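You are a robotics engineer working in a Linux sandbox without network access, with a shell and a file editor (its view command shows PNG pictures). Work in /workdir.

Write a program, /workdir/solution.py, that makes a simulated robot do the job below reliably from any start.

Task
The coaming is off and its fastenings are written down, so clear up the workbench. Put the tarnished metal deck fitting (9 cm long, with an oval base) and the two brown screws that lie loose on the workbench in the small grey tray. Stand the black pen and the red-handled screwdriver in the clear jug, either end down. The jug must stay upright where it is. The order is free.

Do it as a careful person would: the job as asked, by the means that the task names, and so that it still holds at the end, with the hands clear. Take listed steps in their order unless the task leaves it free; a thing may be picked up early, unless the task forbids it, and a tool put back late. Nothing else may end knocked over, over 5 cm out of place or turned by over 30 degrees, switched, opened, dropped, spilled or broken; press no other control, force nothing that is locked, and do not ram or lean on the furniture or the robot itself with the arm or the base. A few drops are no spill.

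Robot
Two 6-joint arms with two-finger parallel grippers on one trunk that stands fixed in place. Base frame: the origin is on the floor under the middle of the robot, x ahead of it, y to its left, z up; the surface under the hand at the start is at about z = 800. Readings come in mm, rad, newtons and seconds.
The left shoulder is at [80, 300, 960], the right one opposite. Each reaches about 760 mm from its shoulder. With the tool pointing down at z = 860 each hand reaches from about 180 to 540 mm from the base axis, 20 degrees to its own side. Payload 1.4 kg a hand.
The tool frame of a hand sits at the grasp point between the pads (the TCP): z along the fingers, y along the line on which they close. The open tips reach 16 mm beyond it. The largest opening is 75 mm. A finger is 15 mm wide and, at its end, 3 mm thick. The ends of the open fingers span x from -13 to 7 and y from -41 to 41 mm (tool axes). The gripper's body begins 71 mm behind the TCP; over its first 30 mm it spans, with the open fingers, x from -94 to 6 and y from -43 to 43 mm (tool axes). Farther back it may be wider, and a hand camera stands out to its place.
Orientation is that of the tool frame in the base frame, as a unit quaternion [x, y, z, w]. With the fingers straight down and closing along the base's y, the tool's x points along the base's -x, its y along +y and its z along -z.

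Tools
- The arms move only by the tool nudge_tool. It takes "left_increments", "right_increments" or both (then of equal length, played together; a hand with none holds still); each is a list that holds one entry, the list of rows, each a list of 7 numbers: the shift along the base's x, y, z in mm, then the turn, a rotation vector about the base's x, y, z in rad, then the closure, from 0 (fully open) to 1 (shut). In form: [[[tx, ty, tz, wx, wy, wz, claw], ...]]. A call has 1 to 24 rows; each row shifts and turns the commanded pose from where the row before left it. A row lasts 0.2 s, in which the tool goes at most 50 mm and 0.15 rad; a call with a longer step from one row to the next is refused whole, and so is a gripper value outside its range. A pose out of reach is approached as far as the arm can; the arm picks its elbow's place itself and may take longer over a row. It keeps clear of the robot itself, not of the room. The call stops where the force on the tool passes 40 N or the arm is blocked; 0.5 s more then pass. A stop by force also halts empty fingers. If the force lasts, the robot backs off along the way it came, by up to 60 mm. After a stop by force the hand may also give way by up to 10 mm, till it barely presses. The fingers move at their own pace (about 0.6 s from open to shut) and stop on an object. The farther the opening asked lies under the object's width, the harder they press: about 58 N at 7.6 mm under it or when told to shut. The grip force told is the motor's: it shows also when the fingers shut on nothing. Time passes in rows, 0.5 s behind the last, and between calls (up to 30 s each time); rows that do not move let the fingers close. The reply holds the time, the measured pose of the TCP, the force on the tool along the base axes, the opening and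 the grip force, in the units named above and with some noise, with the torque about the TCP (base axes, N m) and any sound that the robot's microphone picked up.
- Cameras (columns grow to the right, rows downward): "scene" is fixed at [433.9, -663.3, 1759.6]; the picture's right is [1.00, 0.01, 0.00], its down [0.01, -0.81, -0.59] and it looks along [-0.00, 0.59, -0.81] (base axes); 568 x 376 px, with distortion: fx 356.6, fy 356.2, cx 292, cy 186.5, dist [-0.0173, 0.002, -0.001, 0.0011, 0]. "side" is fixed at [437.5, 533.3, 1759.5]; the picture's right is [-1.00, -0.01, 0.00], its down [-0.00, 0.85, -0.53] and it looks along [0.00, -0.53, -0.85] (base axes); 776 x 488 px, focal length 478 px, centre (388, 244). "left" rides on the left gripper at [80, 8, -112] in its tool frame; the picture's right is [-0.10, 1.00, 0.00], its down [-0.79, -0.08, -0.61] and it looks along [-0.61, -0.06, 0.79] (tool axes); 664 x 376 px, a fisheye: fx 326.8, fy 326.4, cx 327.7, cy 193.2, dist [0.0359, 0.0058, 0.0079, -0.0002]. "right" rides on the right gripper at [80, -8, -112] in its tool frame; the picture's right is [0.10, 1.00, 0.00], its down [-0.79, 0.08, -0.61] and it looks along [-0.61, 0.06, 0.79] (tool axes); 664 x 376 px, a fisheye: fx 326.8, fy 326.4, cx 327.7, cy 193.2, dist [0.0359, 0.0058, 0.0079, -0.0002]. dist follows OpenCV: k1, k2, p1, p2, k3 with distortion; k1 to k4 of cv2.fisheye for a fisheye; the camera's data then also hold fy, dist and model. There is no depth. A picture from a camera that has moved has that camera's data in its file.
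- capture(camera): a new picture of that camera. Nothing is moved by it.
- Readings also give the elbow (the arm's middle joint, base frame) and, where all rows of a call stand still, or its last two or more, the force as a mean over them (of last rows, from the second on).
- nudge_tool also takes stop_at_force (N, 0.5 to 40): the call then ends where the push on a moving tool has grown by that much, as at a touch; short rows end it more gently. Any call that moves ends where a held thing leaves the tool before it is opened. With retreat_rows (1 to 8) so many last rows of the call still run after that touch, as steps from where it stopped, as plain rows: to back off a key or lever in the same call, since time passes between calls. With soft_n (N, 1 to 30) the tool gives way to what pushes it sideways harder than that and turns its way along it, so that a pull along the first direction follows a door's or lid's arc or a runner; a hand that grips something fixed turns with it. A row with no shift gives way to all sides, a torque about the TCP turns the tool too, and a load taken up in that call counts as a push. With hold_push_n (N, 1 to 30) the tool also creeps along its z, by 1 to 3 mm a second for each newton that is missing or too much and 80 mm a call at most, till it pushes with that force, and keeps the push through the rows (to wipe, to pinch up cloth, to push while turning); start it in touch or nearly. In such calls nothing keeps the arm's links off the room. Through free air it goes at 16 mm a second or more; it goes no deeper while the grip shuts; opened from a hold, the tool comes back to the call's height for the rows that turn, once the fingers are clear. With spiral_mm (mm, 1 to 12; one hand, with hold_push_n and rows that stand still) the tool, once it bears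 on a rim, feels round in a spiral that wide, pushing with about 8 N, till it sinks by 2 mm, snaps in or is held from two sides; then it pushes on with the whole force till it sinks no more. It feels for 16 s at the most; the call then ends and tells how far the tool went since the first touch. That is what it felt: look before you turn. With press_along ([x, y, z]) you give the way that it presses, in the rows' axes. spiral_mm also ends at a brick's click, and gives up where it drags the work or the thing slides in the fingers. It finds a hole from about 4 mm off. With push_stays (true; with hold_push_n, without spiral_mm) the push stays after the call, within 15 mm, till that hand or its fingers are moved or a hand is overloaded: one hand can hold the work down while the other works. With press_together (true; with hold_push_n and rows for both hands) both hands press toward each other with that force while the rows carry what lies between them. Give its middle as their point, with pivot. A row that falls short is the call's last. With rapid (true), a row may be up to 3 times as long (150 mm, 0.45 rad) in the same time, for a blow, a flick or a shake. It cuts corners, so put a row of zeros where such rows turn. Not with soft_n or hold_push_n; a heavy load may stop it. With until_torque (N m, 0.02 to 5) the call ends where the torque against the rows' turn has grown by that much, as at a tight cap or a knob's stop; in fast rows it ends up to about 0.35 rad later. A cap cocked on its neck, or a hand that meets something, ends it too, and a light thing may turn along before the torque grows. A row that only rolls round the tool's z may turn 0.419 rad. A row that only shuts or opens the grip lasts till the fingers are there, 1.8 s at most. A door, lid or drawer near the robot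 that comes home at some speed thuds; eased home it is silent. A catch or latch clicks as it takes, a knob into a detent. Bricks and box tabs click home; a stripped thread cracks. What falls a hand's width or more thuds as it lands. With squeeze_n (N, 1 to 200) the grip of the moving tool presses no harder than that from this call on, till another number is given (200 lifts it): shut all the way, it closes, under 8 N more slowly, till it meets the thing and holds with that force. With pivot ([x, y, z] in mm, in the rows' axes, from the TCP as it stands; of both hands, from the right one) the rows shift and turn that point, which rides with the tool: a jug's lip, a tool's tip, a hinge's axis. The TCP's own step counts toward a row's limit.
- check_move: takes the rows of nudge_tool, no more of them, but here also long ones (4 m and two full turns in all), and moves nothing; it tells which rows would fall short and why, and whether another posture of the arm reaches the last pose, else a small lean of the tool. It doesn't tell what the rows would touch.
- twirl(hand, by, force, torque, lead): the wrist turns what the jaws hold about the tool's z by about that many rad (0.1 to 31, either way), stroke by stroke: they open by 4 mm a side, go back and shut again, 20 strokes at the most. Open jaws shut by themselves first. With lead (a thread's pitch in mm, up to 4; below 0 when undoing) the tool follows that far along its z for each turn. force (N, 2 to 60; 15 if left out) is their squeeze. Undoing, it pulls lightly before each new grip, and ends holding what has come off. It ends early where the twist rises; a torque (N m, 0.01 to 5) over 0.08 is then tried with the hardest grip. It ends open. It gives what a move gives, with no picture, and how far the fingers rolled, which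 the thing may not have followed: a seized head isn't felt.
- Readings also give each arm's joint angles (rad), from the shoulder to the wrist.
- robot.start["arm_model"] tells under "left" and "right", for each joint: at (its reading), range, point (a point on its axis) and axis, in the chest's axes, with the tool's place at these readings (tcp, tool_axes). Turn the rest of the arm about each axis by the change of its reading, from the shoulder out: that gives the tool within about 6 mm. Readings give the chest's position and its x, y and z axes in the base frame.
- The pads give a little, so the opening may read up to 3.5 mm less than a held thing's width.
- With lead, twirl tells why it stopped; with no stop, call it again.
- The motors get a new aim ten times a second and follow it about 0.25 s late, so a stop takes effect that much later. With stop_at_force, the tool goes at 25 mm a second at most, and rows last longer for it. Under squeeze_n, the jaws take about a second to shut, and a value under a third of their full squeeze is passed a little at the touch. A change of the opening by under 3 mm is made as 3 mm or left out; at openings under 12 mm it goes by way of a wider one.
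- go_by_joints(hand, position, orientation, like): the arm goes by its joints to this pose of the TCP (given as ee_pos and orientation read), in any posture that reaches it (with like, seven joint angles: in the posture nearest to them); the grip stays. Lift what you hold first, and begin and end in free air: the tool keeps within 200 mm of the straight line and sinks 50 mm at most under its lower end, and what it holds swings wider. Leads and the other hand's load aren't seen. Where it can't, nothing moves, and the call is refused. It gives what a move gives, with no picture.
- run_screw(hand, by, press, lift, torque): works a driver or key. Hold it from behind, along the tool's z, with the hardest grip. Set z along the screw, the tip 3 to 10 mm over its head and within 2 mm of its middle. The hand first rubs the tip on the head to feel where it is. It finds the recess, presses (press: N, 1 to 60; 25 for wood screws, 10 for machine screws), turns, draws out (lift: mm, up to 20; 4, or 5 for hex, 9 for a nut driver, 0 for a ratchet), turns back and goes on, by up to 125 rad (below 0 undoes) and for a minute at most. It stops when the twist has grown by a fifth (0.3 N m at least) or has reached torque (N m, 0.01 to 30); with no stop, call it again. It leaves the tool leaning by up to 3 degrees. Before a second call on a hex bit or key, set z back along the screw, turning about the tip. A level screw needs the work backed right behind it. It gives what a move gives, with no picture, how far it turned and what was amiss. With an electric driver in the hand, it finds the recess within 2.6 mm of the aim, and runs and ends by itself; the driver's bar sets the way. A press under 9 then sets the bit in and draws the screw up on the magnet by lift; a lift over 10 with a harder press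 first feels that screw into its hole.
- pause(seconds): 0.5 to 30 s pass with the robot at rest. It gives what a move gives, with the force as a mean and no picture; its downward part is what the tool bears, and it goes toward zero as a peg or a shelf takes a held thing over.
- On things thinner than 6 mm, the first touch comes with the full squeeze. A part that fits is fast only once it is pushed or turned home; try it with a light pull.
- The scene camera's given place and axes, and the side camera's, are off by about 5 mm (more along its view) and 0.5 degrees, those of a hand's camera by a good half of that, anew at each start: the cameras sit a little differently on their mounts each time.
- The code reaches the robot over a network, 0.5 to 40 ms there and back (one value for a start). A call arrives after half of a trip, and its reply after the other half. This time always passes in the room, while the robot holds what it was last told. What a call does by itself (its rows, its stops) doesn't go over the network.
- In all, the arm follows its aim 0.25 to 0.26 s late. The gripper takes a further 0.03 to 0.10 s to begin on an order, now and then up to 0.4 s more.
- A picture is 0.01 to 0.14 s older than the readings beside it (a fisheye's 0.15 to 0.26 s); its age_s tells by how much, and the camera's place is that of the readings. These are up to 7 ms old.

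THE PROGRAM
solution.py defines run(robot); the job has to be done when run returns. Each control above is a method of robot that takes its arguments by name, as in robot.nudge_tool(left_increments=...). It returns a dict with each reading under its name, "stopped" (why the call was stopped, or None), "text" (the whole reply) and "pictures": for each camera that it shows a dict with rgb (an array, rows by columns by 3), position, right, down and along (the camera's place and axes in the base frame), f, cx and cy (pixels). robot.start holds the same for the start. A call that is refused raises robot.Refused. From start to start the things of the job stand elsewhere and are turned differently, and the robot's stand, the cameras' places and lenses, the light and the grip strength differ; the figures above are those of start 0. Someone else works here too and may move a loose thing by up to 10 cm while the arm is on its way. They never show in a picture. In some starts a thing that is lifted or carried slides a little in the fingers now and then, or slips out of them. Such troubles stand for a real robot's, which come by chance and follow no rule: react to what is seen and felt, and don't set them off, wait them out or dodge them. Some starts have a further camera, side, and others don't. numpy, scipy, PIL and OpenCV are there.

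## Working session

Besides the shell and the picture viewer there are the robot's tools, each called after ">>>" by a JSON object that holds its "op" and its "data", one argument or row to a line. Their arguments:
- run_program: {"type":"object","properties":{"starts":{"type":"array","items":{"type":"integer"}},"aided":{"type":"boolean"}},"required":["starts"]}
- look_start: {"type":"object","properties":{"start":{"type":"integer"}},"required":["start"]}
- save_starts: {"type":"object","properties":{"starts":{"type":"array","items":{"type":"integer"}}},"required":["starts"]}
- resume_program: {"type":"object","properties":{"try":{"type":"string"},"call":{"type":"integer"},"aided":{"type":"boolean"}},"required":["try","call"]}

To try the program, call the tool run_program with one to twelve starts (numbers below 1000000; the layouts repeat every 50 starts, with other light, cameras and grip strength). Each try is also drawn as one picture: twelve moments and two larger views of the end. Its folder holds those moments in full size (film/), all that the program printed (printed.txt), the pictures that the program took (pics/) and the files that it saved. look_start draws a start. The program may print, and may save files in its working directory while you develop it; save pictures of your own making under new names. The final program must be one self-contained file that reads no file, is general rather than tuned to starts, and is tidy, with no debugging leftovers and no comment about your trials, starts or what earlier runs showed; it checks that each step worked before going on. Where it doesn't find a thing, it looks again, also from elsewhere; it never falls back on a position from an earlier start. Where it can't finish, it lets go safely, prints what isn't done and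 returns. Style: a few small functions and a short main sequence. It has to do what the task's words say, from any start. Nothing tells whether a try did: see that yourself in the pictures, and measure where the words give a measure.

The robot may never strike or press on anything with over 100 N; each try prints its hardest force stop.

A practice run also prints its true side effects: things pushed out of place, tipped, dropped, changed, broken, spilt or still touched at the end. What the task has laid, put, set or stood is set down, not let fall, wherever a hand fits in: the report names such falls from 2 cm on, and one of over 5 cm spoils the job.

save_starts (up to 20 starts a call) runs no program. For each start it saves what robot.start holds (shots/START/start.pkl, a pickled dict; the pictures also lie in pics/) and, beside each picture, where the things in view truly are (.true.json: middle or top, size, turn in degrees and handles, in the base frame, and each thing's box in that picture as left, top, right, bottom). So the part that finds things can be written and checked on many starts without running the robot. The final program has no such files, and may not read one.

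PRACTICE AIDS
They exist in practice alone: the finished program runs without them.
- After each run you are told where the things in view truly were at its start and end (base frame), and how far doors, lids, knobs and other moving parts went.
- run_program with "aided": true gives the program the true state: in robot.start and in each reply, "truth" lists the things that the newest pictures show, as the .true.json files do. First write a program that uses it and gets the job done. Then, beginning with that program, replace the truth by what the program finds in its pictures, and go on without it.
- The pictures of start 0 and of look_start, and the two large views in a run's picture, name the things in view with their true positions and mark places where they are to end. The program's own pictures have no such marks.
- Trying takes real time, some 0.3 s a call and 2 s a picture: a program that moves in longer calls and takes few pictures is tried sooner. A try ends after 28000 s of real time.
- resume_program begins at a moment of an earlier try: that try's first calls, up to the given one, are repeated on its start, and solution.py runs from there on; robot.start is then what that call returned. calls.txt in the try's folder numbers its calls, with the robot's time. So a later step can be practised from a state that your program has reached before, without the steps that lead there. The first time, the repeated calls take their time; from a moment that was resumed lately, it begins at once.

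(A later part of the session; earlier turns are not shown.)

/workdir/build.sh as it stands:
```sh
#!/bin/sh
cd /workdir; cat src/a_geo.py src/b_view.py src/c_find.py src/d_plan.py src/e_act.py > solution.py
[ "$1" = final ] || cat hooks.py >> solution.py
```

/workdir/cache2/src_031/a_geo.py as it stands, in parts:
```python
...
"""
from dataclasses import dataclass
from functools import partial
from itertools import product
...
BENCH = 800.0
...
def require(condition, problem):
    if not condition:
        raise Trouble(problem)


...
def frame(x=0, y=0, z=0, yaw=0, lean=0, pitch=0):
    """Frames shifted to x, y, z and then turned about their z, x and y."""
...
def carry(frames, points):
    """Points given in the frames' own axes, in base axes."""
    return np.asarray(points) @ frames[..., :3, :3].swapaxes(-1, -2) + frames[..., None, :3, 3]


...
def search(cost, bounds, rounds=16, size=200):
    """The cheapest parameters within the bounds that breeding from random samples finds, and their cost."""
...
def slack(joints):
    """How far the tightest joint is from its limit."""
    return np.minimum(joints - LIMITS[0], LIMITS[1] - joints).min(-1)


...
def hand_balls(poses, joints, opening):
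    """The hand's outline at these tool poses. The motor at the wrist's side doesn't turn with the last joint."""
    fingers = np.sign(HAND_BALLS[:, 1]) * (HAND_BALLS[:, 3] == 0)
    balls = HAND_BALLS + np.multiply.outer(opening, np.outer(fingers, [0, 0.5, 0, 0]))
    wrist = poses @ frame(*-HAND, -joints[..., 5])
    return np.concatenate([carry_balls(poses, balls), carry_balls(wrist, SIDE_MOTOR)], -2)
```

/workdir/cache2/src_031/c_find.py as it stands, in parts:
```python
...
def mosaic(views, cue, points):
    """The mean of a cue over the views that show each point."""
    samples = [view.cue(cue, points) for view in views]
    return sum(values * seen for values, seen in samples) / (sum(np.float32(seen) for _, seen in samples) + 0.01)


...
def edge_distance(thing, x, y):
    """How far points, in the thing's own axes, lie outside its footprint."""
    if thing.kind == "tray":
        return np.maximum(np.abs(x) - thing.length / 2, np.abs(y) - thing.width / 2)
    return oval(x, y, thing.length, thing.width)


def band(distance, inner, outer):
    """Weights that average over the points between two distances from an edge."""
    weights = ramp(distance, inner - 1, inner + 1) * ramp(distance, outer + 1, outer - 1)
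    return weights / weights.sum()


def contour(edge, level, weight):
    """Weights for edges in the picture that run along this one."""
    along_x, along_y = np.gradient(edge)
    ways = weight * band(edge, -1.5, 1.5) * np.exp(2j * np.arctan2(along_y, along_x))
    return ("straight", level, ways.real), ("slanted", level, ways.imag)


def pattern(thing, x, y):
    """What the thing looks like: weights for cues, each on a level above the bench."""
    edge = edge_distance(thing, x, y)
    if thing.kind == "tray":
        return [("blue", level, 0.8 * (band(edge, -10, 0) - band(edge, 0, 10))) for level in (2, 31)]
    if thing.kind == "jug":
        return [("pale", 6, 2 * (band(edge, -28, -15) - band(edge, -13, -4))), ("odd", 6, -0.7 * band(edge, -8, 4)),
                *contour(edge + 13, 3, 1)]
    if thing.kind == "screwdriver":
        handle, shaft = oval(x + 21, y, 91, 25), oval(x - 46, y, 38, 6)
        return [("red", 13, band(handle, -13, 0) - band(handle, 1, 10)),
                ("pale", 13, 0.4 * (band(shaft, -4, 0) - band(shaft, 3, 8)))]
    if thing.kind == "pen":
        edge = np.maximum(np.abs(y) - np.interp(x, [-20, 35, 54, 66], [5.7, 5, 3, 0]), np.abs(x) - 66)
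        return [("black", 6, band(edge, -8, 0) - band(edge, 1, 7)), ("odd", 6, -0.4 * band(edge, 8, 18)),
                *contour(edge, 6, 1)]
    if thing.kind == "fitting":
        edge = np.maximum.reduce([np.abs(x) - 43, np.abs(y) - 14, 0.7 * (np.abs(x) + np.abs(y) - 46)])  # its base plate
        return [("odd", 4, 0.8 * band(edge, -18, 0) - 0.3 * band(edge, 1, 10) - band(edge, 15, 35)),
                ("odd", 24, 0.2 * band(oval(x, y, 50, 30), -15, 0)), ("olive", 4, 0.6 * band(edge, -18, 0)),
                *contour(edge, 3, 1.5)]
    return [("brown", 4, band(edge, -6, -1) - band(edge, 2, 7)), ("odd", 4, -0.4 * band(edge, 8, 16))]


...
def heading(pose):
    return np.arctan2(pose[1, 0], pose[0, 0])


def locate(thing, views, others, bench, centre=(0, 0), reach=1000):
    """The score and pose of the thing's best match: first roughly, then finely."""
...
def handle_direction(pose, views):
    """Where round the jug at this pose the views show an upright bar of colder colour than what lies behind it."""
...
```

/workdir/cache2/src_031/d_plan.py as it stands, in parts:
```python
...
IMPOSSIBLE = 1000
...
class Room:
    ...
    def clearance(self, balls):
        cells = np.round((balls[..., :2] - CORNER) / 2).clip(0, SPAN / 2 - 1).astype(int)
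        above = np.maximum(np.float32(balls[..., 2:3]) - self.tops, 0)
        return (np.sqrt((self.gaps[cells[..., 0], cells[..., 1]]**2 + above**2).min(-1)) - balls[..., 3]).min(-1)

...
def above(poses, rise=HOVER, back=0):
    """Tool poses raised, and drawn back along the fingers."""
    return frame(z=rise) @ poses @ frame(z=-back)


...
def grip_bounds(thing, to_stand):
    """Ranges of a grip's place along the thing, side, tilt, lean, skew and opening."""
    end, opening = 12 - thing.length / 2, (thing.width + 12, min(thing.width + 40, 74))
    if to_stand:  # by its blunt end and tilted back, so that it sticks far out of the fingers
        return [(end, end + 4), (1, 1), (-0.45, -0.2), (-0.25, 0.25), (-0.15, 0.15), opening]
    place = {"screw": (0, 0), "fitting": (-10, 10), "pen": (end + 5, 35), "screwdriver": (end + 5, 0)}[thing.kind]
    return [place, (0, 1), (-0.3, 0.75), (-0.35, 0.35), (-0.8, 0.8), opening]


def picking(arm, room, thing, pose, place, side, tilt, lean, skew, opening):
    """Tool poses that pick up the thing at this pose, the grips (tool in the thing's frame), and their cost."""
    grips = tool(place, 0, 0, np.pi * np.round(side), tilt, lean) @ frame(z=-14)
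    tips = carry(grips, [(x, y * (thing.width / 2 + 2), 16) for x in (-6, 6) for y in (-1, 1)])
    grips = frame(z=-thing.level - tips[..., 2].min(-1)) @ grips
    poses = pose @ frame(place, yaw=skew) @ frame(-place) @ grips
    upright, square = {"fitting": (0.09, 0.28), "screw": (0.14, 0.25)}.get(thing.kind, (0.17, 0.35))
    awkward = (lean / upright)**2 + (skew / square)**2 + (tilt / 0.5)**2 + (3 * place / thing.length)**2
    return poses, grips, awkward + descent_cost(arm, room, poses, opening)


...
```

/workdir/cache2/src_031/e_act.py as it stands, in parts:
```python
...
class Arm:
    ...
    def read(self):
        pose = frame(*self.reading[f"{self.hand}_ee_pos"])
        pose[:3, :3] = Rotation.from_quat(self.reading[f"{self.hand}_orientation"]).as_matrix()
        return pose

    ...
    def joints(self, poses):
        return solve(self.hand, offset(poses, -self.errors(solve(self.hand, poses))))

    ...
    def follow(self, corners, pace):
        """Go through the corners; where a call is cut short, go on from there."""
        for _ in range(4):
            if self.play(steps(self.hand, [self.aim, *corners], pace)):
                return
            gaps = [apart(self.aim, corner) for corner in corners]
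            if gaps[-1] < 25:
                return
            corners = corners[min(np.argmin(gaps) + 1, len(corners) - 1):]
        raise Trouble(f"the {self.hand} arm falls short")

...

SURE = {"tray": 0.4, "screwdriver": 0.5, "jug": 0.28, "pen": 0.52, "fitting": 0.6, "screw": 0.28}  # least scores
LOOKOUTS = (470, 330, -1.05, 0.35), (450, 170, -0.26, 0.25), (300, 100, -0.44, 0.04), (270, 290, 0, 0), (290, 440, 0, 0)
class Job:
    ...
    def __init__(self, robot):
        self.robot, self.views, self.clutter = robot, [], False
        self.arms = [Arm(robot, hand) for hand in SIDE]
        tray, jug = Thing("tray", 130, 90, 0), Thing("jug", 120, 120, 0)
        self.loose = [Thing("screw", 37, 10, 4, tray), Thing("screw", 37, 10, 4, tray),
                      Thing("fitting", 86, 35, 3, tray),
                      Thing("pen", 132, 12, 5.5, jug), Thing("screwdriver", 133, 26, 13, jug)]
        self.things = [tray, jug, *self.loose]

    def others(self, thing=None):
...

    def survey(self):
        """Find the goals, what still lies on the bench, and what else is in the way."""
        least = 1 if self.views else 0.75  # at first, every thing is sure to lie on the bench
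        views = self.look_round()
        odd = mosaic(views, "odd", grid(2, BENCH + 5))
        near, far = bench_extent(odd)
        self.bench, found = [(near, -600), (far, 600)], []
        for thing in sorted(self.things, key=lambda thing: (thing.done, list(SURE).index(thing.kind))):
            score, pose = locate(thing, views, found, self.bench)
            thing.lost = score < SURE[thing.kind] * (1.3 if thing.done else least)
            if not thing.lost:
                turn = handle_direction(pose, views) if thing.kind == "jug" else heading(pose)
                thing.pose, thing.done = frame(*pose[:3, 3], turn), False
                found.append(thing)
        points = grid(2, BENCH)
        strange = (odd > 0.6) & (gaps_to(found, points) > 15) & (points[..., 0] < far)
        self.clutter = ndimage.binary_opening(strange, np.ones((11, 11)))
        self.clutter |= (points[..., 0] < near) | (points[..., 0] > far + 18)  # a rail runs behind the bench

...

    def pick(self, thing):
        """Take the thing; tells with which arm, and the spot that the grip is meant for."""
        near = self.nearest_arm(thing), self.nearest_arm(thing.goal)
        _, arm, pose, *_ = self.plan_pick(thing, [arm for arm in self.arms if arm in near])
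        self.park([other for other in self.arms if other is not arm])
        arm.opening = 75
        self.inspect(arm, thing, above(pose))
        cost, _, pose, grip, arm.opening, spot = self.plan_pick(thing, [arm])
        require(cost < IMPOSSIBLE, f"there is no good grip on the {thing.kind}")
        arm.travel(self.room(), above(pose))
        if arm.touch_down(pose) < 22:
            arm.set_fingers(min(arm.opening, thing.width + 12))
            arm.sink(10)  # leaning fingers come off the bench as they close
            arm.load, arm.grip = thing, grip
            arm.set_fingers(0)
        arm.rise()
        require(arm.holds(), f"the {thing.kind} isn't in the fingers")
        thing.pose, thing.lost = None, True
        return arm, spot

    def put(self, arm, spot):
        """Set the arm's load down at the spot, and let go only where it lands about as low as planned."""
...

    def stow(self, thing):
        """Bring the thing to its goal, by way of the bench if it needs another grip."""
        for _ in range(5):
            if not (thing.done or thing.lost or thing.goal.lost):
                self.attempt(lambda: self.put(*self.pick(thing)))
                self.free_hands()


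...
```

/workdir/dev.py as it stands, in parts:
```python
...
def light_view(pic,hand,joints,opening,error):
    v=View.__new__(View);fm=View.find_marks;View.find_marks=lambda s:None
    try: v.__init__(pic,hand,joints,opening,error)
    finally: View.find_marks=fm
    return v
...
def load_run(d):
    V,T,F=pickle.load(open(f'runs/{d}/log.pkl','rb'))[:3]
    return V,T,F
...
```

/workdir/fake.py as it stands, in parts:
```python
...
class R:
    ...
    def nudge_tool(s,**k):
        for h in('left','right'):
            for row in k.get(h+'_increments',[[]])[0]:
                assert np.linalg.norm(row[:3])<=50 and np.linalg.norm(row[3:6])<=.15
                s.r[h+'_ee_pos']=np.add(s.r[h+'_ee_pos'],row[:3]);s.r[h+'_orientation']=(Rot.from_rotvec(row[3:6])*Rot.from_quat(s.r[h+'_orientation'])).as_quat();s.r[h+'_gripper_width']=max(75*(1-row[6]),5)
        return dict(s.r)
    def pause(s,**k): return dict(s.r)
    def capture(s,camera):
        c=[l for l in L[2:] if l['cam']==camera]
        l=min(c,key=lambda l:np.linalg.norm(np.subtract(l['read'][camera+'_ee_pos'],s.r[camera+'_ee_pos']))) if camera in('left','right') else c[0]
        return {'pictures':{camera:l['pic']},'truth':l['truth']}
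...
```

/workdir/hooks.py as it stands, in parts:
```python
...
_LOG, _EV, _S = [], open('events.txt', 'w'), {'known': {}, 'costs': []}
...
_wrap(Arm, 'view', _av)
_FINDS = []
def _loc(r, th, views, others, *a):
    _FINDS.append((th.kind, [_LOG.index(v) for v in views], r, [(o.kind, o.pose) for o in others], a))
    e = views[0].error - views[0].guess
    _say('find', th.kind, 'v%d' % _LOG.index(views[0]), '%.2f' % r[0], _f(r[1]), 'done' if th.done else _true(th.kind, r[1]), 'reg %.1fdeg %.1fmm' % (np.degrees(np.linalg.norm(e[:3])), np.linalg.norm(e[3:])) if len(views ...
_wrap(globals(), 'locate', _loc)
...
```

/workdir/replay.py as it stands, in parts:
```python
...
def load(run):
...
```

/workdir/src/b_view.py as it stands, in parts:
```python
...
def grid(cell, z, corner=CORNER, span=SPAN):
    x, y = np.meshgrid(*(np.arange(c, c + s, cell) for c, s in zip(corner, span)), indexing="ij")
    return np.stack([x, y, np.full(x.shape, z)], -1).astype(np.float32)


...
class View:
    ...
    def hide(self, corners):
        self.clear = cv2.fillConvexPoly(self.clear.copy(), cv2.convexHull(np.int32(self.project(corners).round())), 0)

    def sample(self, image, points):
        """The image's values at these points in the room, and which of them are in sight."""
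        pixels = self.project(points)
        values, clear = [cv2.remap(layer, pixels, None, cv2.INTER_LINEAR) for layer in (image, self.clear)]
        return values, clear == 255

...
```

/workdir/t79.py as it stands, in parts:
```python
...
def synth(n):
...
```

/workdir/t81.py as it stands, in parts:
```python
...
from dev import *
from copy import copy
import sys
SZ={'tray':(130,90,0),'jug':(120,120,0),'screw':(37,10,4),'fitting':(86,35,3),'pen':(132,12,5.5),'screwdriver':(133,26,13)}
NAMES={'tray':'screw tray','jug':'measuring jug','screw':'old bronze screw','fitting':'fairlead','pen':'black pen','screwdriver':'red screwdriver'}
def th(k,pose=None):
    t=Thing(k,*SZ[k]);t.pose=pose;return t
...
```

```bash
cd /workdir; export OMP_NUM_THREADS=1 OPENBLAS_NUM_THREADS=1; cat > t85.py <<'EOF'
# features of the true jug and of its best false matches, in first and last surveys
from t81 import *
def feats(views,xy,bench):
    spots=grid(2,0,(-96,-96),(193,193));x,y=spots[...,0],spots[...,1];edge=np.hypot(x,y)-60
    def M(cue,level):
        p=spots+np.float32([*xy,BENCH+level]);return mosaic(views,cue,p)*(p[...,0]>bench[0][0]+4)*(p[...,0]<bench[1][0]-4)
    def C(e,level): return sum((M(c,l)*w).sum() for c,l,w in contour(e,level,1))
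    P,O=M('pale',6),M('odd',6)
    f=[(P*band(edge,-28,-15)).sum(),(P*band(edge,-13,-4)).sum(),(O*band(edge,-8,4)).sum(),C(edge+13,3),
       (P*band(edge,-60,-28)).sum(),(O*band(edge,-60,-15)).sum(),(np.hypot(M('straight',6),M('slanted',6))*band(edge,-60,-20)).sum()]
    for level in (60,110):
        P,O=M('pale',level),M('odd',level)
        f+=[(P*band(edge,-60,-15)).sum(),(P*band(edge,5,30)).sum(),(O*band(edge,-60,-15)).sum()]
    f+=[C(edge,145),C(edge+1,143),(M('cold',6)*band(edge,-60,-15)).sum(),(M('olive',6)*band(edge,-60,-15)).sum()]
    return f
out=[]
for run in sys.argv[1:]:
    V,T,F=load_run(run);J=[f for f in F if f[0]=='jug' and len(f[1])>1]
    for n,(k,ids,(sc,pose),others,a) in enumerate([J[0],J[-1]]):
        views=[light_view(*V[i]) for i in ids];O=[th(*o) for o in others]
        if n: sc,pose=locate(th(k),views,O,a[0],J[0][2][1][:2,3],30)
        out.append((run,n,1,sc,pose[:2,3],feats(views,pose[:2,3],a[0])))
        for _ in range(2):
            O.append(th(k,pose));sc,pose=locate(th(k),views,O,*a)
            out.append((run,n,0,sc,pose[:2,3],feats(views,pose[:2,3],a[0])))
    pickle.dump(out,open('cache2/t85.pkl','wb'));print(run,flush=True)
EOF
R=$(cd runs; ls -d 02[1-4]_* 026_* 028_* 030_* 031_*); nohup python3 t85.py $R > cache2/t85.txt 2>&1 &
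sleep 575; wc -l cache2/t85.txt; tail -2 cache2/t85.txt
```

```text
51 cache2/t85.txt
028_start130
028_start132
```

```bash
cd /workdir; sleep 420; wc -l cache2/t85.txt; cat > t86.py <<'EOF'
import pickle,numpy as np
np.set_printoptions(suppress=True,precision=2,linewidth=220)
D=pickle.load(open('cache2/t85.pkl','rb'));X=np.array([d[5] for d in D]);y=np.array([d[2] for d in D]);n=np.array([d[1] for d in D]);s=np.array([d[3] for d in D])
names='pale_ring pale_out odd_out contour pale_in odd_in edges_in p60 p60o o60 p110 p110o o110 rim145 rim143 cold olive'.split()
hard=(y==0)&(s>0.28)
print(len(D),hard.sum())
for i,nm in enumerate(names):
    print('%10s'%nm,'true first',np.percentile(X[(y==1)&(n==0),i],[0,10,50,90,100]),'last',np.percentile(X[(y==1)&(n==1),i],[0,50,100]),'hard false',np.percentile(X[hard,i],[0,10,50,90,100]),'all false',np.percentile(X[y==0,i],[0,50,100]))
print(np.percentile(s[(y==1)&(n==0)],[0,10,50]),np.percentile(s[(y==1)&(n==1)],[0,10,50]),np.percentile(s[y==0],[50,90,100]))
EOF
python3 t86.py
```

```text
82 cache2/t85.txt
492 168
 pale_ring true first [0.33 0.38 0.41 0.47 0.54] last [0.24 0.35 0.45] hard false [-0.02  0.14  0.21  0.28  0.36] all false [-0.07  0.17  0.36]
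  pale_out true first [0.01 0.07 0.11 0.19 0.29] last [-0.05  0.07  0.21] hard false [-0.19 -0.15 -0.08  0.01  0.09] all false [-0.19 -0.05  0.15]
   odd_out true first [0.   0.01 0.02 0.03 0.08] last [0.04 0.06 0.13] hard false [0.03 0.25 0.52 0.6  0.63] all false [0.   0.31 0.64]
   contour true first [0.11 0.12 0.14 0.16 0.17] last [0.05 0.08 0.13] hard false [0.07 0.09 0.15 0.17 0.2 ] all false [-0.01  0.1   0.2 ]
   pale_in true first [0.36 0.41 0.45 0.51 0.57] last [0.25 0.36 0.51] hard false [-0.06  0.14  0.22  0.28  0.38] all false [-0.07  0.17  0.38]
    odd_in true first [0.16 0.21 0.28 0.38 0.44] last [0.14 0.28 0.5 ] hard false [0.   0.29 0.82 0.89 0.94] all false [0.   0.31 0.94]
  edges_in true first [0.01 0.02 0.02 0.03 0.04] last [0.05 0.09 0.12] hard false [0.04 0.14 0.32 0.34 0.35] all false [0.01 0.16 0.35]
       p60 true first [0.16 0.23 0.3  0.37 0.46] last [-0.04  0.06  0.18] hard false [-0.14 -0.02  0.03  0.1   0.16] all false [-0.23 -0.    0.16]
      p60o true first [-0.01  0.02  0.07  0.12  0.19] last [-0.02  0.04  0.17] hard false [-0.17 -0.14 -0.09 -0.03  0.04] all false [-0.18 -0.07  0.18]
       o60 true first [0.06 0.09 0.16 0.33 0.4 ] last [0.3  0.39 0.59] hard false [0.01 0.29 0.49 0.59 0.65] all false [0.   0.45 0.71]
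      p110 true first [0.07 0.12 0.19 0.33 0.44] last [-0.1   0.02  0.26] hard false [-0.2  -0.11 -0.    0.1   0.31] all false [-0.27  0.02  0.46]
     p110o true first [-0.02  0.04  0.12  0.2   0.26] last [-0.03  0.1   0.2 ] hard false [-0.08 -0.02  0.03  0.1   0.17] all false [-0.2   0.04  0.23]
      o110 true first [0.09 0.13 0.36 0.46 0.56] last [0.34 0.55 0.7 ] hard false [0.09 0.54 0.69 0.78 0.87] all false [0.   0.65 0.87]
    rim145 true first [0.11 0.14 0.17 0.21 0.24] last [0.08 0.16 0.23] hard false [-0.06 -0.03  0.    0.03  0.06] all false [-0.06 -0.    0.07]
    rim143 true first [0.09 0.11 0.14 0.17 0.19] last [0.08 0.13 0.18] hard false [-0.07 -0.03 -0.    0.03  0.06] all false [-0.07 -0.    0.07]
      cold true first [0.09 0.11 0.14 0.17 0.19] last [0.1  0.15 0.22] hard false [0.   0.04 0.09 0.12 0.15] all false [-0.06  0.07  0.15]
     olive true first [-0.31 -0.26 -0.17 -0.08 -0.04] last [-0.34 -0.21 -0.11] hard false [-0.89 -0.82 -0.73 -0.18  0.16] all false [-0.89 -0.33  0.22]
[0.57 0.63 0.74] [0.41 0.5  0.58] [0.28 0.42 0.51]
```

```bash
cd /workdir; for f in $(grep -l "MOVED screw tray" runs/0[23]*/events.txt); do echo $f; grep -B3 -A3 "MOVED screw tray" $f | cut -c1-130 | head -12; done | head -120
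```

```text
runs/021_start16/events.txt
 107.0   landed screw true-est [-0.  3.  1.] z 809.0 tilt 38
 108.4   grip 18 -> w 17.8 f 0
 110.1   rose w 17.8 z 887
 110.1    MOVED screw tray [451. 240. 816.] by 6
 110.1    MOVED old bronze screw [449. 276. 808.] by 5
 110.1   after []
 110.1 plan_pick screw left (415,4,817|h-63 t10 l2) open 46 InTray [6.4, 14.3]
runs/021_start17/events.txt
 108.9   landed screw true-est [-5.  4.  9.] z 810.0 tilt 20
 110.1   grip 18 -> w 17.7 f 0
 111.8   rose w 17.7 z 876
 111.8    MOVED screw tray [480. 273. 816.] by 7
 111.8   after []
 111.8 plan_pick screw left (304,116,817|h-24 t-4 l-5) open 41 InTray [10.8, 15.5]
 118.2 find screw v16 0.83 (303,117|149) off(3,1,-1) z805 reg 0.8deg 2.1mm
runs/021_start69/events.txt
 105.7   landed screw true-est [-4. -1.  5.] z 809.0 tilt 3
 107.1   grip 18 -> w 17.7 f 0
 108.8   rose w 17.7 z 887
 108.8    MOVED screw tray [386. 265. 816.] by 4
 108.8   after []
 108.8 plan_pick screw left (506,104,817|h-19 t14 l-1) open 48 InTray [6.8, 14.3]
 115.5 find screw v16 0.77 (510,103|155) off(-4,2,-1) z805 reg 0.4deg 1.6mm
runs/021_start72/events.txt
 101.8 plan_put InTray (518,245,820|h-2 t29 l3) 3.1 clear 16
 111.5   touch high 0.9 miss [6.4 0.2] [ 0.2 -1.3 -0. ] Fz 5.6 w 3.5
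 111.5    MOVED old bronze screw [536. 244. 809.] by 202
 111.5    MOVED screw tray [501. 243. 816.] by 5
 111.5   landed screw true-est [ 5. -1.  1.] z 809.0 tilt 4
 112.8   grip 18 -> w 17.5 f 0
 114.6   rose w 17.5 z 881
--
 145.1 plan_put InTray (525,232,820|h88 t10 l-14) 6.0 clear 16
 160.7   touch high 5.0 miss [ 3.8 -0.7] [-0.  -0.5  0.3] Fz 4.9 w 3.8
 160.7    MOVED old bronze screw [538. 240. 808.] by 5
 160.7    MOVED screw tray [502. 239. 816.] by 4
runs/021_start73/events.txt
 106.8   grip 18 -> w 17.5 f 0
 109.6   LAG [-13.   2. -39.] [ 0.  4. -0.]
 109.6   rose w 17.5 z 867
 109.6    MOVED screw tray [631. 205. 816.] by 5
 109.6   after []
 109.6 plan_pick screw left (325,87,817|h-103 t36 l-1) open 43 InTray [8.2, 14.8]
 118.6 find screw v16 0.79 (323,78|86) off(0,3,2) z805 reg 0.4deg 2.2mm
--
 185.8 plan_put InTray (611,198,823|h14 t37 l-5) 8.2 clear 8
 196.3   touch high 1.3 miss [ 7.1 -2. ] [-0.4 -2.   0.2] Fz 2.5 w 30.5
 196.3    MOVED old bronze screw [672. 181. 808.] by 5
 196.3    MOVED screw tray [628. 199. 816.] by 5
runs/022_start25/events.txt
 145.8   landed screw true-est [-0. -4.  2.] z 809.0 tilt 6
 147.6   grip 18 -> w 17.7 f 0
 149.3   rose w 17.7 z 887
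 149.3    MOVED screw tray [403. 247. 816.] by 4
 149.3    MOVED old bronze screw [401. 288. 807.] by 19
 149.3   after []
 149.3 plan_pick fitting left (522,190,818|h-66 t17 l-2) open 71 InTray [7.8, 14.3]
runs/022_start26/events.txt
 163.0   grip 18 -> w 17.8 f 0
 164.8   rose w 17.8 z 888
 164.8    MOVED old bronze screw [433. 305. 808.] by 30
 164.8    MOVED screw tray [393. 265. 816.] by 5
 164.8   after []
 164.8 plan_pick fitting left (538,95,818|h-64 t17 l3) open 74 InTray [9.4, 14.7]
 171.2 find fitting v18 1.50 (547,86|112) off(-3,1,-5) z820 reg 0.2deg 1.1mm
runs/022_start27/events.txt
 100.6   landed screw true-est [-1.  0.  2.] z 809.0 tilt 2
 102.4   grip 18 -> w 17.6 f 0
 104.3   rose w 17.6 z 887
 104.3    MOVED screw tray [534. 265. 816.] by 4
 104.3   after []
 104.3 plan_pick screw left (353,218,817|h75 t4 l1) open 50 InTray [6.2, 14.2]
 111.2 find screw v16 0.79 (352,219|77) off(-1,4,-1) z805 reg 0.4deg 0.8mm
runs/022_start28/events.txt
 153.2   landed screw true-est [-1.  2.  5.] z 810.0 tilt 40
 154.5   grip 18 -> w 17.4 f 0
 156.3   rose w 17.6 z 878
 156.3    MOVED screw tray [459. 189. 816.] by 9
 156.3    MOVED old bronze screw [508. 217. 807.] by 5
 156.3   after []
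 156.3 plan_pick fitting left (634,213,818|h-35 t34 l5) open 74 InTray [11.7, 15.7]
--
 447.3   grip 53 -> w 53.2 f 0
 449.0   rose w 53.2 z 889
 449.0    MOVED old bronze screw [499. 203. 808.] by 4
 449.0    MOVED screw tray [460. 181. 816.] by 8
runs/023_start32/events.txt
 104.0 find tray v15 0.94 (547,256|3) off(2,-1,-1) z816 reg 0.3deg 1.2mm
 104.0 plan_put InTray (574,252,820|h2 t31 l-9) 2.9 clear 17
 113.9   touch high 1.2 miss [6.9 0.6] [-0.2 -1.7  0.2] Fz 4.5 w 3.4
 113.9    MOVED screw tray [550. 257. 816.] by 5
 113.9    MOVED old bronze screw [590. 249. 809.] by 212
 113.9   landed screw true-est [ 1. -2.  1.] z 809.0 tilt 28
 115.2   grip 17 -> w 17.4 f 0
 117.0   rose w 17.4 z 879
 117.0    MOVED screw tray [551. 262. 816.] by 5
 117.0   after []
 117.0 plan_pick screw left (383,206,817|h-82 t21 l1) open 50 InTray [6.9, 14.2]
 126.4 find screw v16 0.61 (384,202|106) off(1,-2,4) z805 reg 0.1deg 0.7mm
runs/023_start33/events.txt
 157.9   landed screw true-est [-2.  5.  3.] z 809.0 tilt 34
 159.3   grip 18 -> w 17.7 f 0
 161.0   rose w 17.7 z 882
 161.0    MOVED screw tray [476. 261. 816.] by 4
 161.0    MOVED old bronze screw [466. 293. 807.] by 9
 161.0   after []
 161.0 plan_pick fitting left (588,276,819|h-51 t24 l5) open 66 InTray [13.2, 15.8]
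runs/023_start36/events.txt
 159.8   grip 18 -> w 17.7 f 0
 161.5   rose w 17.7 z 896
 161.5    MOVED old bronze screw [387. 299. 809.] by 5
 161.5    MOVED screw tray [415. 283. 816.] by 6
 161.5   after []
 161.5 plan_pick fitting left (604,153,819|h32 t31 l-6) open 74 InTray [18.2, 23.1]
 168.7 find fitting v18 1.44 (616,163|57) off(-6,-1,-4) z820 reg 0.2deg 1.1mm
runs/023_start39/events.txt
 107.9   landed screw true-est [0. 2. 4.] z 810.0 tilt 10
 109.3   grip 18 -> w 17.8 f 0
 111.0   rose w 17.8 z 881
```

```bash
cd /workdir; grep -H "MOVED screw tray" runs/0[123]*/events.txt | awk '$NF>14' | cut -c6-120; for f in $(grep -H "MOVED screw tray" runs/0[23]*/events.txt | awk '$NF>20' | cut -d: -f1 | uniq | head -4); do echo $f; awk '/MOVED screw tray/ && $NF>20 {for(i=3;i>0;i--)print a[NR-i]; print; c=2; next} c>0{print;c--} {a[NR]=$0}' $f | cut -c1-130; done
```

```text
011_start7/events.txt:  71.5    MOVED screw tray [330. 263. 816.] by 86
024_start71/events.txt:  96.8    MOVED screw tray [527. 323. 816.] by 77
026_start129/events.txt:  75.3    MOVED screw tray [471. 222. 816.] by 99
031_start221/events.txt:  79.2    MOVED screw tray [514. 285. 816.] by 77
runs/024_start71/events.txt
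  92.1   rose w 3.6 z 883
  92.1 plan_put InTray (558,290,819|h-20 t13 l2) 3.2 clear 17
  96.8    MOVED old bronze screw [554. 376. 981.] by 256
  96.8    MOVED screw tray [527. 323. 816.] by 77
  96.8   held v15 screw w 3.6 true centre in planned frame [-1. -3. -0.]
  96.8 find tray v15 0.76 (546,317|160) off(19,-6,0) z816 reg 0.7deg 1.5mm
runs/026_start129/events.txt
  44.6 find screw v2 0.68 (366,203|152) off(1,-3,3) z805 
  44.6 find screw v2 0.63 (521,163|146) off(-3,0,-3) z805 
  44.6 plan_pick screw left (365,203,816|h-25 t3 l0) open 42 InTray [4.1, 14.2]
  75.3    MOVED screw tray [471. 222. 816.] by 99
  75.3 find screw v14 0.60 (366,204|149) off(1,-2,-0) z805 reg 0.3deg 0.8mm
  75.3 plan_pick screw left (366,202,817|h-25 t-4 l5) open 50 InTray [4.8, 14.2]
runs/031_start221/events.txt
  45.7 find screw v2 0.65 (469,213|32) off(3,1,2) z805 
  45.7 find screw v2 0.65 (396,115|166) off(-3,-1,-2) z805 
  45.7 plan_pick screw left (465,212,817|h27 t17 l-2) open 44 InTray [5.2, 14.2]
  79.2    MOVED screw tray [514. 285. 816.] by 77
  79.2 find screw v14 0.50 (468,214|29) off(2,2,-1) z805 reg 0.2deg 0.6mm
  79.2 plan_pick screw left (466,213,817|h27 t10 l0) open 50 InTray [4.9, 14.2]
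```

```bash
cd /workdir; export OMP_NUM_THREADS=1 OPENBLAS_NUM_THREADS=1; cat > t87.py <<'EOF'
# close looks at the jug with and without a rim contour
from t81 import *
import t81
import dev
base=dev.pattern
def use(w,level=145,dr=0):
    def pat(thing,x,y):
        p=base(thing,x,y)
        return p+list(contour(edge_distance(thing,x,y)+dr,level,w)) if w and thing.kind=='jug' else p
    dev.pattern=pat
out=[]
for run in sys.argv[1:]:
    V,T,F=load_run(run)
    for k,ids,(sc,pose),others,a in F:
        if k!='jug' or (len(ids)>1 and ids[0]!=2): continue
        views=[light_view(*V[i]) for i in ids];O=[th(*o) for o in others]
        t=[t for t in T[ids[-1]][1] or [] if t['name']==NAMES[k]]
        if not t: continue
        t=t[0];y=np.radians(t['yaw']);c=np.array(t['centre'][:2])-16*np.array([np.cos(y),np.sin(y)])
        if len(ids)>1: a=(a[0],pose[:2,3],30)
        row=[]
        for m in ((0,),(1,),(2,),(2,143),(2,145,1.5)):
            use(*m);s,p=locate(th(k),views,O,*a);row.append((s,*(p[:2,3]-c)))
        out.append((len(ids),row,views[0].eye[:2]-c))
for single in (0,1):
    A=np.array([o[1] for o in out if (o[0]==1)==single]);print('single',single,len(A))
    for m in range(A.shape[1]): print(m,'score',np.percentile(A[:,m,0],[0,10,50]),'mean',A[:,m,1:].mean(0),'sd',A[:,m,1:].std(0),'err',np.percentile(np.hypot(*A[:,m,1:].T),[50,90,100]))
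EOF
R=$(cd runs; ls -d 026_* 028_* 030_* 031_*); time timeout 575 python3 t87.py $R
```

```text
single 0 46
0 score [0.57 0.63 0.74] mean [-0.05 -0.53] sd [1.95 1.52] err [2.12 3.66 5.07]
1 score [0.7  0.8  0.92] mean [ 0.15 -0.42] sd [1.57 1.28] err [1.88 2.94 5.04]
2 score [0.84 0.97 1.1 ] mean [ 0.11 -0.44] sd [1.6  1.22] err [1.81 2.94 5.04]
3 score [0.84 0.92 1.04] mean [ 0.13 -0.31] sd [1.44 1.43] err [1.91 2.95 5.04]
4 score [0.81 0.93 1.08] mean [ 0.91 -0.4 ] sd [1.78 1.37] err [2.06 3.64 5.71]
single 1 93
0 score [0.48 0.62 0.73] mean [ 0.97 -0.1 ] sd [1.89 1.31] err [2.   4.12 5.07]
1 score [0.69 0.78 0.91] mean [ 0.41 -0.04] sd [2.   1.36] err [2.   3.8  6.32]
2 score [0.77 0.97 1.11] mean [ 0.2  -0.06] sd [2.12 1.4 ] err [2.   3.85 6.32]
3 score [0.79 0.91 1.05] mean [2.48 0.31] sd [2.52 1.93] err [ 3.16  6.11 14.15]
4 score [0.8  0.96 1.12] mean [0.28 0.03] sd [2.4  1.71] err [2.45 4.51 6.89]
real	4m54.481s
user	4m48.494s
sys	0m5.938s
```

```bash
cd /workdir; export OMP_NUM_THREADS=1 OPENBLAS_NUM_THREADS=1; python3 - <<'EOF'
def sub(p,a,b):
    s=open(p).read();assert s.count(a)==1,(p,a,s.count(a));open(p,'w').write(s.replace(a,b))
sub('src/c_find.py','''                *contour(edge + 13, 3, 1)]''','''                *contour(edge + 13, 3, 1), *contour(edge, 145, 1.5)]''')
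sub('src/a_geo.py','from dataclasses import dataclass\n','from copy import copy\nfrom dataclasses import dataclass\n')
sub('src/b_view.py','''    def sample(self, image, points):''','''    def past(self, tray):
        """This view without the tray and what it hides."""
        view = copy(self)
        view.hide(carry(tray.pose, list(product((-67, 0, 67), (-47, 0, 47), (0, 33)))))
        return view

    def sample(self, image, points):''')
sub('src/d_plan.py','"pen": (end + 5, 35)','"pen": (end + 5, 22)')
sub('src/d_plan.py','''upright, square = {"fitting": (0.09, 0.28), "screw": (0.14, 0.25)}.get(thing.kind, (0.17, 0.35))''','''upright, square = {"fitting": (0.09, 0.28), "screwdriver": (0.17, 0.35)}.get(thing.kind, (0.14, 0.3))''')
sub('src/e_act.py','thing.width + 12))','thing.width + 5))')
sub('src/e_act.py','"jug": 0.28','"jug": 0.35')
sub('src/e_act.py','''    def survey(self):
        """Find the goals, what still lies on the bench, and what else is in the way."""
        least = 1 if self.views else 0.75  # at first, every thing is sure to lie on the bench
''','''    def find(self, thing, views, found, least):
        """The thing's pose on the bench, or None. It is looked for near its known place, or else everywhere."""
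        place = () if thing.lost or thing.done else (thing.pose[:2, 3], 125)
        score, pose = locate(thing, views, found, self.bench, *place)
        if score < least and thing.goal and not thing.done and self.tray in found:  # it may lie against the tray
            score, pose = locate(thing, [view.past(self.tray) for view in views], found, self.bench)
        if score < least:
            return None
        return frame(*pose[:3, 3], handle_direction(pose, views)) if thing.kind == "jug" else pose

    def survey(self):
        """Find the goals, what still lies on the bench, and what else is in the way."""
        doubt = 1 if self.views else 0.75  # at first, every thing is sure to lie on the bench
''')
sub('src/e_act.py','''            score, pose = locate(thing, views, found, self.bench)
            thing.lost = score < SURE[thing.kind] * (1.3 if thing.done else least)
            if not thing.lost:
                turn = handle_direction(pose, views) if thing.kind == "jug" else heading(pose)
                thing.pose, thing.done = frame(*pose[:3, 3], turn), False
                found.append(thing)
''','''            pose = self.find(thing, views, found, SURE[thing.kind] * (1.3 if thing.done else doubt))
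            thing.lost = pose is None
            if not thing.lost:
                thing.pose, thing.done = pose, False
                found.append(thing)
''')
sub('src/e_act.py','''        self.things = [tray, jug, *self.loose]
''','''        self.tray, self.things = tray, [tray, jug, *self.loose]
''')
EOF
./build.sh; cat t20.py | head -40; cat t79.py
```

```text
import sys;sys.argv=['x']
src=open('fake.py').read().replace('import cProfile;cProfile.runctx("G[\\"run\\"](R())",globals(),{},"/tmp/fk/prof")','')
exec(src[:src.index('import cProfile')] if 'import cProfile' in src else src)
import time
r=G['_Robot'](R());j=G['Job'](r);t=time.process_time();j.survey();print('survey',time.process_time()-t)
th=j.loose[3];t=time.process_time();_,arm,pose,*_=j.plan_pick(th,j.arms[1:]);print('plan',time.process_time()-t)
try: j.inspect(arm,th,pose)
except Exception as e: print(repr(e))
print(time.process_time()-t)
arm.touch_down(pose);arm.rise(70)
arm.load,arm.grip=th,G['picking'](arm,j.room(),th,th.pose,-54,1,-.4,0,0,50)[1];print(j.plan_put(arm,j.destination(th,arm)).round(2));arm.let_go();j.free_hands()
exec(open('t78.py').read().split("if __name__=='__main__':\n    import")[0])
RANGE={'tray':([325,135],[640,370]),'jug':([400,-190],[655,25]),'screw':([228,-80],[655,350]),'fitting':([440,-10],[718,285]),'pen':([340,-395],[710,-90]),'screwdriver':([275,-410],[590,-40])}
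def synth(n):
    rng=np.random.default_rng(n);job=mkjob(n%40)
    for th in job.things:
        old=th.pose
        for _ in range(200):
            p=np.clip(old[:2,3]+rng.normal(0,25 if th.kind=='jug' else 45,2),*RANGE[th.kind]);th.pose=frame(*p,old[2,3],rng.uniform(-np.pi,np.pi))
            g=gaps(job,th)
            if g.pop('clutter')>14 and min(g.values())>(15 if th.kind=='screw' else 22): break
        else: th.pose=old
    return job
if __name__=='__main__':
  for n in range(int(sys.argv[1]),int(sys.argv[2])):
    job=synth(n);out=[];left=list(job.loose)
    for rnd in range(2):
      for th in list(left):
        near=job.nearest_arm(th),job.nearest_arm(th.goal)
        c,arm,pose,grip,op,spot=job.plan_pick(th,[a for a in job.arms if a in near]);txt=f'{th.kind[:6]} {c:.0f}{"" if spot.is_goal else "b"}'
        try: plan_look(arm,job.room(),job.room(th),th,above(pose),False)
        except Trouble: txt+=' NOLOOK'
        if c>=IMPOSSIBLE: txt+=f' FAIL{rnd} {th.pose[:2,3].round()} {np.degrees(heading(th.pose)):.0f} '+str({k:round(v) for k,v in gaps(job,th).items() if v<50})
        else: left.remove(th);th.pose=frame(300,0,700) if True else None;job.things.remove(th)
        out.append(txt)
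    print(n,' | '.join(out),flush=True)
```

```bash
cd /workdir; export OMP_NUM_THREADS=1 OPENBLAS_NUM_THREADS=1; cat t78.py | head -30; cat > t88.py <<'EOF'
exec(open('t79.py').read().split("if __name__=='__main__':\n  for n")[0])
for n,i in ((121,0),(188,3),(160,2)):
    job=synth(n);th=job.loose[i]
    for o in job.loose:
        if o is not th: job.things.remove(o)
    jug=job.things[1];print(n,th.kind,th.pose[:2,3].round(),round(np.degrees(heading(th.pose))),'jug',jug.pose[:2,3].round(),round(np.degrees(heading(jug.pose))),'tray',job.things[0].pose[:2,3].round())
    room=job.room()
    for arm in job.arms:
      for wide in (0,1):
        b=grip_bounds(th,False)
        if wide: b[2]=(-0.6,1.0);b[3]=(-0.6,0.6);b[4]=(-1.1,1.1)
        v,c=search(lambda *v: picking(arm,room,th,th.pose,*v)[2],b,30,400)
        P=picking(arm,room,th,th.pose,*v)[0];J=arm.joints(P)
        print('  ',arm.hand,wide,'%.0f'%c,np.round(v,2),'slack %.2f %.2f clear %.1f'%(slack(J),slack(arm.joints(above(P))),room.clearance(hand_balls(P,J,v[5]))))
EOF
python3 t88.py
```

```text
exec(open('t22.py').read().split("if __name__")[0])
def gaps(job,th):
    b=carry_balls(th.pose,outline(th));b=b[b[:,2]<835] if th.kind!='jug' else b
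    g={}
    for o in job.things:
        if o is not th: g[o.kind]=min(g.get(o.kind,999),(gaps_to([o],b[None,:,:3])[0]-b[:,3]).min())
    d=cv2.distanceTransform(np.uint8(~job.clutter),cv2.DIST_L2,5)*2;c=np.round((b[:,:2]-CORNER)/2).astype(int)
    g['clutter']=(d[c[:,0],c[:,1]]-b[:,3]).min();return g
if __name__=='__main__':
    import collections;G=collections.defaultdict(list);X=collections.defaultdict(list)
    for s in range(40):
        job=mkjob(s)
        for th in job.things:
            X[th.kind].append(th.pose[:2,3])
            for k,v in gaps(job,th).items(): G[th.kind,k].append(v)
    for k in X: print(k,np.min(X[k],0).round(),np.max(X[k],0).round(),{b:np.sort(v)[:2].round().tolist() for (a,b),v in G.items() if a==k and min(v)<60})
121 screw [372. -40.] -89 jug [ 435. -122.] 116 tray [506. 135.]
   left 0 1204 [ 0.    0.28 -0.26  0.21 -0.37 48.7 ] slack 0.49 0.26 clear 0.0
   left 1 1079 [ 0.    0.38 -0.18  0.12 -1.02 37.41] slack 0.48 0.48 clear 2.0
   right 0 1201 [ 0.    0.97 -0.23 -0.14  0.03 22.  ] slack 0.51 0.28 clear 0.0
   right 1 26 [ 0.    0.65 -0.34  0.27  1.1  45.61] slack 0.32 0.26 clear 4.4
188 pen [629. -90.] -52 jug [497. -68.] -24 tray [524. 135.]
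   left 0 1132 [-49.     0.14   0.75  -0.35   0.21  25.11] slack 0.30 0.04 clear 1.4
   left 1 28 [-49.     0.05   0.71  -0.5    0.37  30.41] slack 0.39 0.21 clear 4.4
   right 0 1300 [20.9   0.02 -0.29  0.26 -0.8  49.13] slack 0.15 0.05 clear -1.2
   right 1 1095 [22.    0.13  0.5   0.53  0.99 49.55] slack 0.41 0.20 clear 2.0
160 fitting [688. 264.] -87 jug [620.  -7.] -123 tray [503. 302.]
   left 0 1084 [ 4.02  0.73  0.73 -0.23 -0.8  72.04] slack 0.45 0.24 clear 2.0
   left 1 39 [-10.     0.17   0.47   0.47   0.17  60.05] slack 0.50 0.29 clear 3.1
   right 0 6987 [10.    0.92  0.75 -0.35 -0.32 55.8 ] slack -1.48 -1.58 clear 3.1
   right 1 5859 [10.    0.94  0.82 -0.55 -0.39 60.66] slack -1.20 -1.27 clear 3.2
```

```bash
cd /workdir; export OMP_NUM_THREADS=1 OPENBLAS_NUM_THREADS=1; python3 - <<'EOF'
def sub(p,a,b):
    s=open(p).read();assert s.count(a)==1,(p,a,s.count(a));open(p,'w').write(s.replace(a,b))
sub('src/e_act.py','''    def pick(self, thing):
        """Take the thing; tells with which arm, and the spot that the grip is meant for."""''','''    def pick(self, thing, cost_limit):
        """Take the thing; tells with which arm, and the spot that the grip is meant for."""''')
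sub('src/e_act.py','require(cost < IMPOSSIBLE, f"there is no good grip','require(cost < cost_limit, f"there is no good grip')
sub('src/e_act.py','def stow(self, thing):','def stow(self, thing, cost_limit):')
sub('src/e_act.py','self.put(*self.pick(thing))','self.put(*self.pick(thing, cost_limit))')
sub('src/e_act.py','''    for _ in range(4):
        for thing in job.loose:
            job.stow(thing)
''','''    for share in (1, 1, 1.4, 1.4):  # in the end, a grip with little room will have to do
        for thing in job.loose:
            job.stow(thing, share * IMPOSSIBLE)
''')
EOF
./build.sh; python3 t20.py 2>&1 | tail -12; rm -f events.txt moves.txt log.pkl; grep -nE " (19[0-9]|20[0-9])\.[0-9]" runs/031_start204/calls.txt | cut -c1-140 | head -20; head -5 runs/031_start204/calls.txt | cut -c1-200
```

```text
survey 24.819349563
plan 1.8682656129999984
3.2805832600000002
[[-5.0000e-01 -1.4000e-01  8.5000e-01  6.3056e+02]
 [-3.0000e-02  9.9000e-01  1.5000e-01 -2.7760e+01]
 [-8.6000e-01  5.0000e-02 -5.0000e-01  9.3174e+02]
 [ 0.0000e+00  0.0000e+00  0.0000e+00  1.0000e+00]]
103:103 191.5 s nudge_tool
104:104 194.4 s nudge_tool
105:105 198.4 s nudge_tool
106:106 199.4 s pause
107:107 199.4 s capture
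108:108 204.8 s nudge_tool
1 3.1 s nudge_tool
2 5.0 s nudge_tool
3 6.8 s nudge_tool
4 8.6 s nudge_tool
5 11.5 s nudge_tool
```

```bash
cd /workdir; cat > resume_hook.py <<'EOF'

# ======== resume wrapper
_run2 = run
class _Fresh:
    def __init__(s, r):
        s.r, s.Refused = r, r.Refused
        rows = [[[0, 0, 0, 0, 0, 0, 0]] * 6]
        r.nudge_tool(left_increments=rows, right_increments=rows)
        s.start = dict(r.pause(seconds=1)); s.start['pictures'] = {}
        for cam in ('left', 'right', 'scene', 'side'):
            try: s.start['pictures'].update(r.capture(camera=cam)['pictures'])
            except Exception: pass
    def __getattr__(s, n): return getattr(s.r, n)
def run(robot): _run2(_Fresh(robot))
EOF
./build.sh; cat resume_hook.py >> solution.py
```

```text
(no output)
```

>>> {"op": "resume_program", "data": {
  "try": "031_start204",
  "call": 108,
  "aided": true
}}

```text
start 204: the program crashed; ended at 258 s after 44 calls; force stops 0; side effects: none; picture: runs/032_start204/film.png
truly, at the start (base frame, mm): red screwdriver middle [433.0, -294.0, 813.0], turned -149.0 degrees; measuring jug middle [645.0, -50.0, 872.0], turned 0.0 degrees; black pen middle [704.0, -274.0, 806.0], turned 54.0 degrees; old bronze screw middle [429.0, 89.0, 805.0], turned -80.0 degrees; screw tray middle [552.0, 194.0, 816.0], turned 94.0 degrees; old bronze screw middle [434.0, 291.0, 805.0], turned 173.0 degrees; fairlead middle [704.0, 210.0, 820.0], turned -131.0 degrees; spare pack release button middle [573.0, -390.0, 825.0], slid to -0.0 (shut 0.0, open 4.0); battery pack middle [630.0, -390.0, 822.0], turned 180.0 degrees; wooden wedge middle [670.0, 340.0, 809.0], turned -180.0 degrees; wooden wedge middle [670.0, 386.0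, 809.0], turned -180.0 degrees; wooden wedge middle [670.0, 432.0, 809.0], turned -180.0 degrees; battery charger middle [660.0, -535.0, 824.0], turned 90.0 degrees; aft toe rail middle [788.0, 293.0, 819.0], turned 90.0 degrees; forward toe rail middle [788.0, -352.0, 819.0], turned 90.0 degrees; battery charger cord middle [658.0, -657.0, 811.0]
truly, at the end (base frame, mm): red screwdriver middle [433.0, -294.0, 813.0], turned -149.0 degrees; measuring jug middle [645.0, -50.0, 872.0], turned 0.0 degrees; black pen middle [704.0, -274.0, 806.0], turned 54.0 degrees; old bronze screw middle [530.0, 227.0, 808.0], turned 4.0 degrees; screw tray middle [551.0, 191.0, 816.0], turned 94.0 degrees; old bronze screw middle [542.0, 213.0, 807.0], turned -172.0 degrees; fairlead middle [629.0, 212.0, 820.0], turned -130.0 degrees; spare pack release button middle [573.0, -390.0, 825.0], slid to -0.0 (shut 0.0, open 4.0); battery pack middle [630.0, -390.0, 822.0], turned 180.0 degrees; wooden wedge middle [670.0, 432.0, 809.0], turned -180.0 degrees; wooden wedge middle [670.0, 386.0, 809.0], turned -180.0 degrees; battery charger middle [660.0, -535.0, 824.0], turned 90.0 degrees; wooden wedge middle [670.0, 340.0, 809.0], turned -180.0 degrees
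truly, parts that move: spare pack release button slides from 0 (shut) to 4 (open) mm: -0 at the start, -0 to -0 on the way, -0 at the end
the right arm falls short
Traceback (most recent call last):
  File "solution.py", line 1214, in run
    def run(robot): _run2(_Fresh(robot))
                    ~~~~~^^^^^^^^^^^^^^^
  File "solution.py", line 1195, in run
    try: _run(_Robot(robot))
         ~~~~^^^^^^^^^^^^^^^
  File "solution.py", line 1074, in run
    job.attempt(job.survey)
    ~~~~~~~~~~~^^^^^^^^^^^^
  File "solution.py", line 1056, in attempt
    step()
    ~~~~^^
  File "solution.py", line 1135, in new
    try: r = old(*a, **k)
             ~~~^^^^^^^^^
  File "solution.py", line 941, in survey
    pose = self.find(thing, views, found, SURE[thing.kind] * (1.3 if thing.done else doubt))
  File "solution.py", line 928, in find
    score, pose = locate(thing, [view.past(self.tray) for view in views], found, self.bench)
                  ~~~~~~^^^^^^^^^^^^^^^^^^^^^^^^^^^^^^^^^^^^^^^^^^^^^^^^^^^^^^^^^^^^^^^^^^^^
  File "solution.py", line 1139, in new
    after(r, *a); return r
    ~~~~~^^^^^^^
  File "solution.py", line 1154, in _loc
    _FINDS.append((th.kind, [_LOG.index(v) for v in views], r, [(o.kind, o.pose) for o in others], a))
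                             ~~~~~~~~~~^^^
ValueError: <<run_path>.View object at 0x7fb089735e50> is not in list
```

```bash
cd /workdir; python3 - <<'EOF'
s=open('hooks.py').read()
s=s.replace("_FINDS = []\n","_FINDS = []\ndef _ix(v): return [w.picture is v.picture for w in _LOG].index(True)\n")
s=s.replace("[_LOG.index(v) for v in views]","[_ix(v) for v in views]").replace("'v%d' % _LOG.index(views[0]), '%.2f' % r[0]","'v%d' % _ix(views[0]), '%.2f' % r[0]")
s=s.replace("if len(views) == 1 else '')","if len(views) == 1 else '' if views[0] in _LOG else 'PAST')")
open('hooks.py','w').write(s)
EOF
./build.sh; cat resume_hook.py >> solution.py; cat runs/032_start204/events.txt | cut -c1-150; head -12 runs/032_start204/moves.txt
```

```text
   0.0 mount [-0.3  0.1  0.7]
   0.0 mount [-1.3 -2.3 -0.7]
 213.9   rose w 75.0 z 1007
 214.8 TEXT right hand out of reach, approached as far as the arm can: row 2 (row 2: joint 4 at its end (1 is at the shoulder); short by 5.0 mm and 0.
 215.5 TEXT right hand out of reach, approached as far as the arm can: row 1 (row 1: joint 4 at its end (1 is at the shoulder); short by 13.0 mm and 0
 216.4 TEXT right hand out of reach, approached as far as the arm can: row 1 (row 1: joint 4 at its end (1 is at the shoulder); short by 14.0 mm and 0
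 217.1 TEXT right hand out of reach, approached as far as the arm can: row 1 (row 1: joint 4 at its end (1 is at the shoulder); short by 14.0 mm and 0
 217.1 TROUBLE follow the right arm falls short
 256.9 find tray v2 0.57 (549,192|95) off(-2,1,1) z816 
 256.9 find screwdriver v2 0.94 (431,-292|-148) off(-2,2,1) z813 
 256.9 find jug v2 1.02 (628,-50|-11) off(-1,0,-0) z872 
 256.9 find pen v2 1.02 (701,-274|-125) off(-3,0,1) z806 
 256.9 find fitting v2 0.30 (637,215|60) off(8,3,10) z820 
 256.9 end cpu 32
 256.9 maxrss 279
213.9 nudge_tool [('left_increments', 14)] ('l', [550.0, 192.0, 1007.0], [-10.0, 0.0, -6.0], 75.0)
214.8 nudge_tool [('right_increments', 9)] ('r', [294.0, -443.0, 1031.0], [-3.0, 2.0, -4.0], 75.0)
215.5 nudge_tool [('right_increments', 8)] ('r', [294.0, -443.0, 1031.0], [-1.0, 2.0, -3.0], 75.0)
216.4 nudge_tool [('right_increments', 8)] ('r', [295.0, -444.0, 1033.0], [0.0, 0.0, -1.0], 75.0)
217.1 nudge_tool [('right_increments', 8)] ('r', [295.0, -443.0, 1033.0], [-2.0, 1.0, -2.0], 75.0)
221.1 nudge_tool [('left_increments', 17)] ('l', [294.0, 436.0, 1002.0], [6.0, 2.0, 4.0], 75.0)
224.1 nudge_tool [('left_increments', 12)] ('l', [468.0, 329.0, 1005.0], [-10.0, -1.0, -5.0], 0.0)
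225.1 pause []
228.1 nudge_tool [('left_increments', 9)] ('l', [448.0, 167.0, 1003.0], [-8.0, 4.0, -5.0], 0.0)
229.1 pause []
231.2 nudge_tool [('left_increments', 5)] ('l', [302.0, 95.0, 1001.0], [2.0, -2.0, 2.0], 0.0)
232.2 pause []
```

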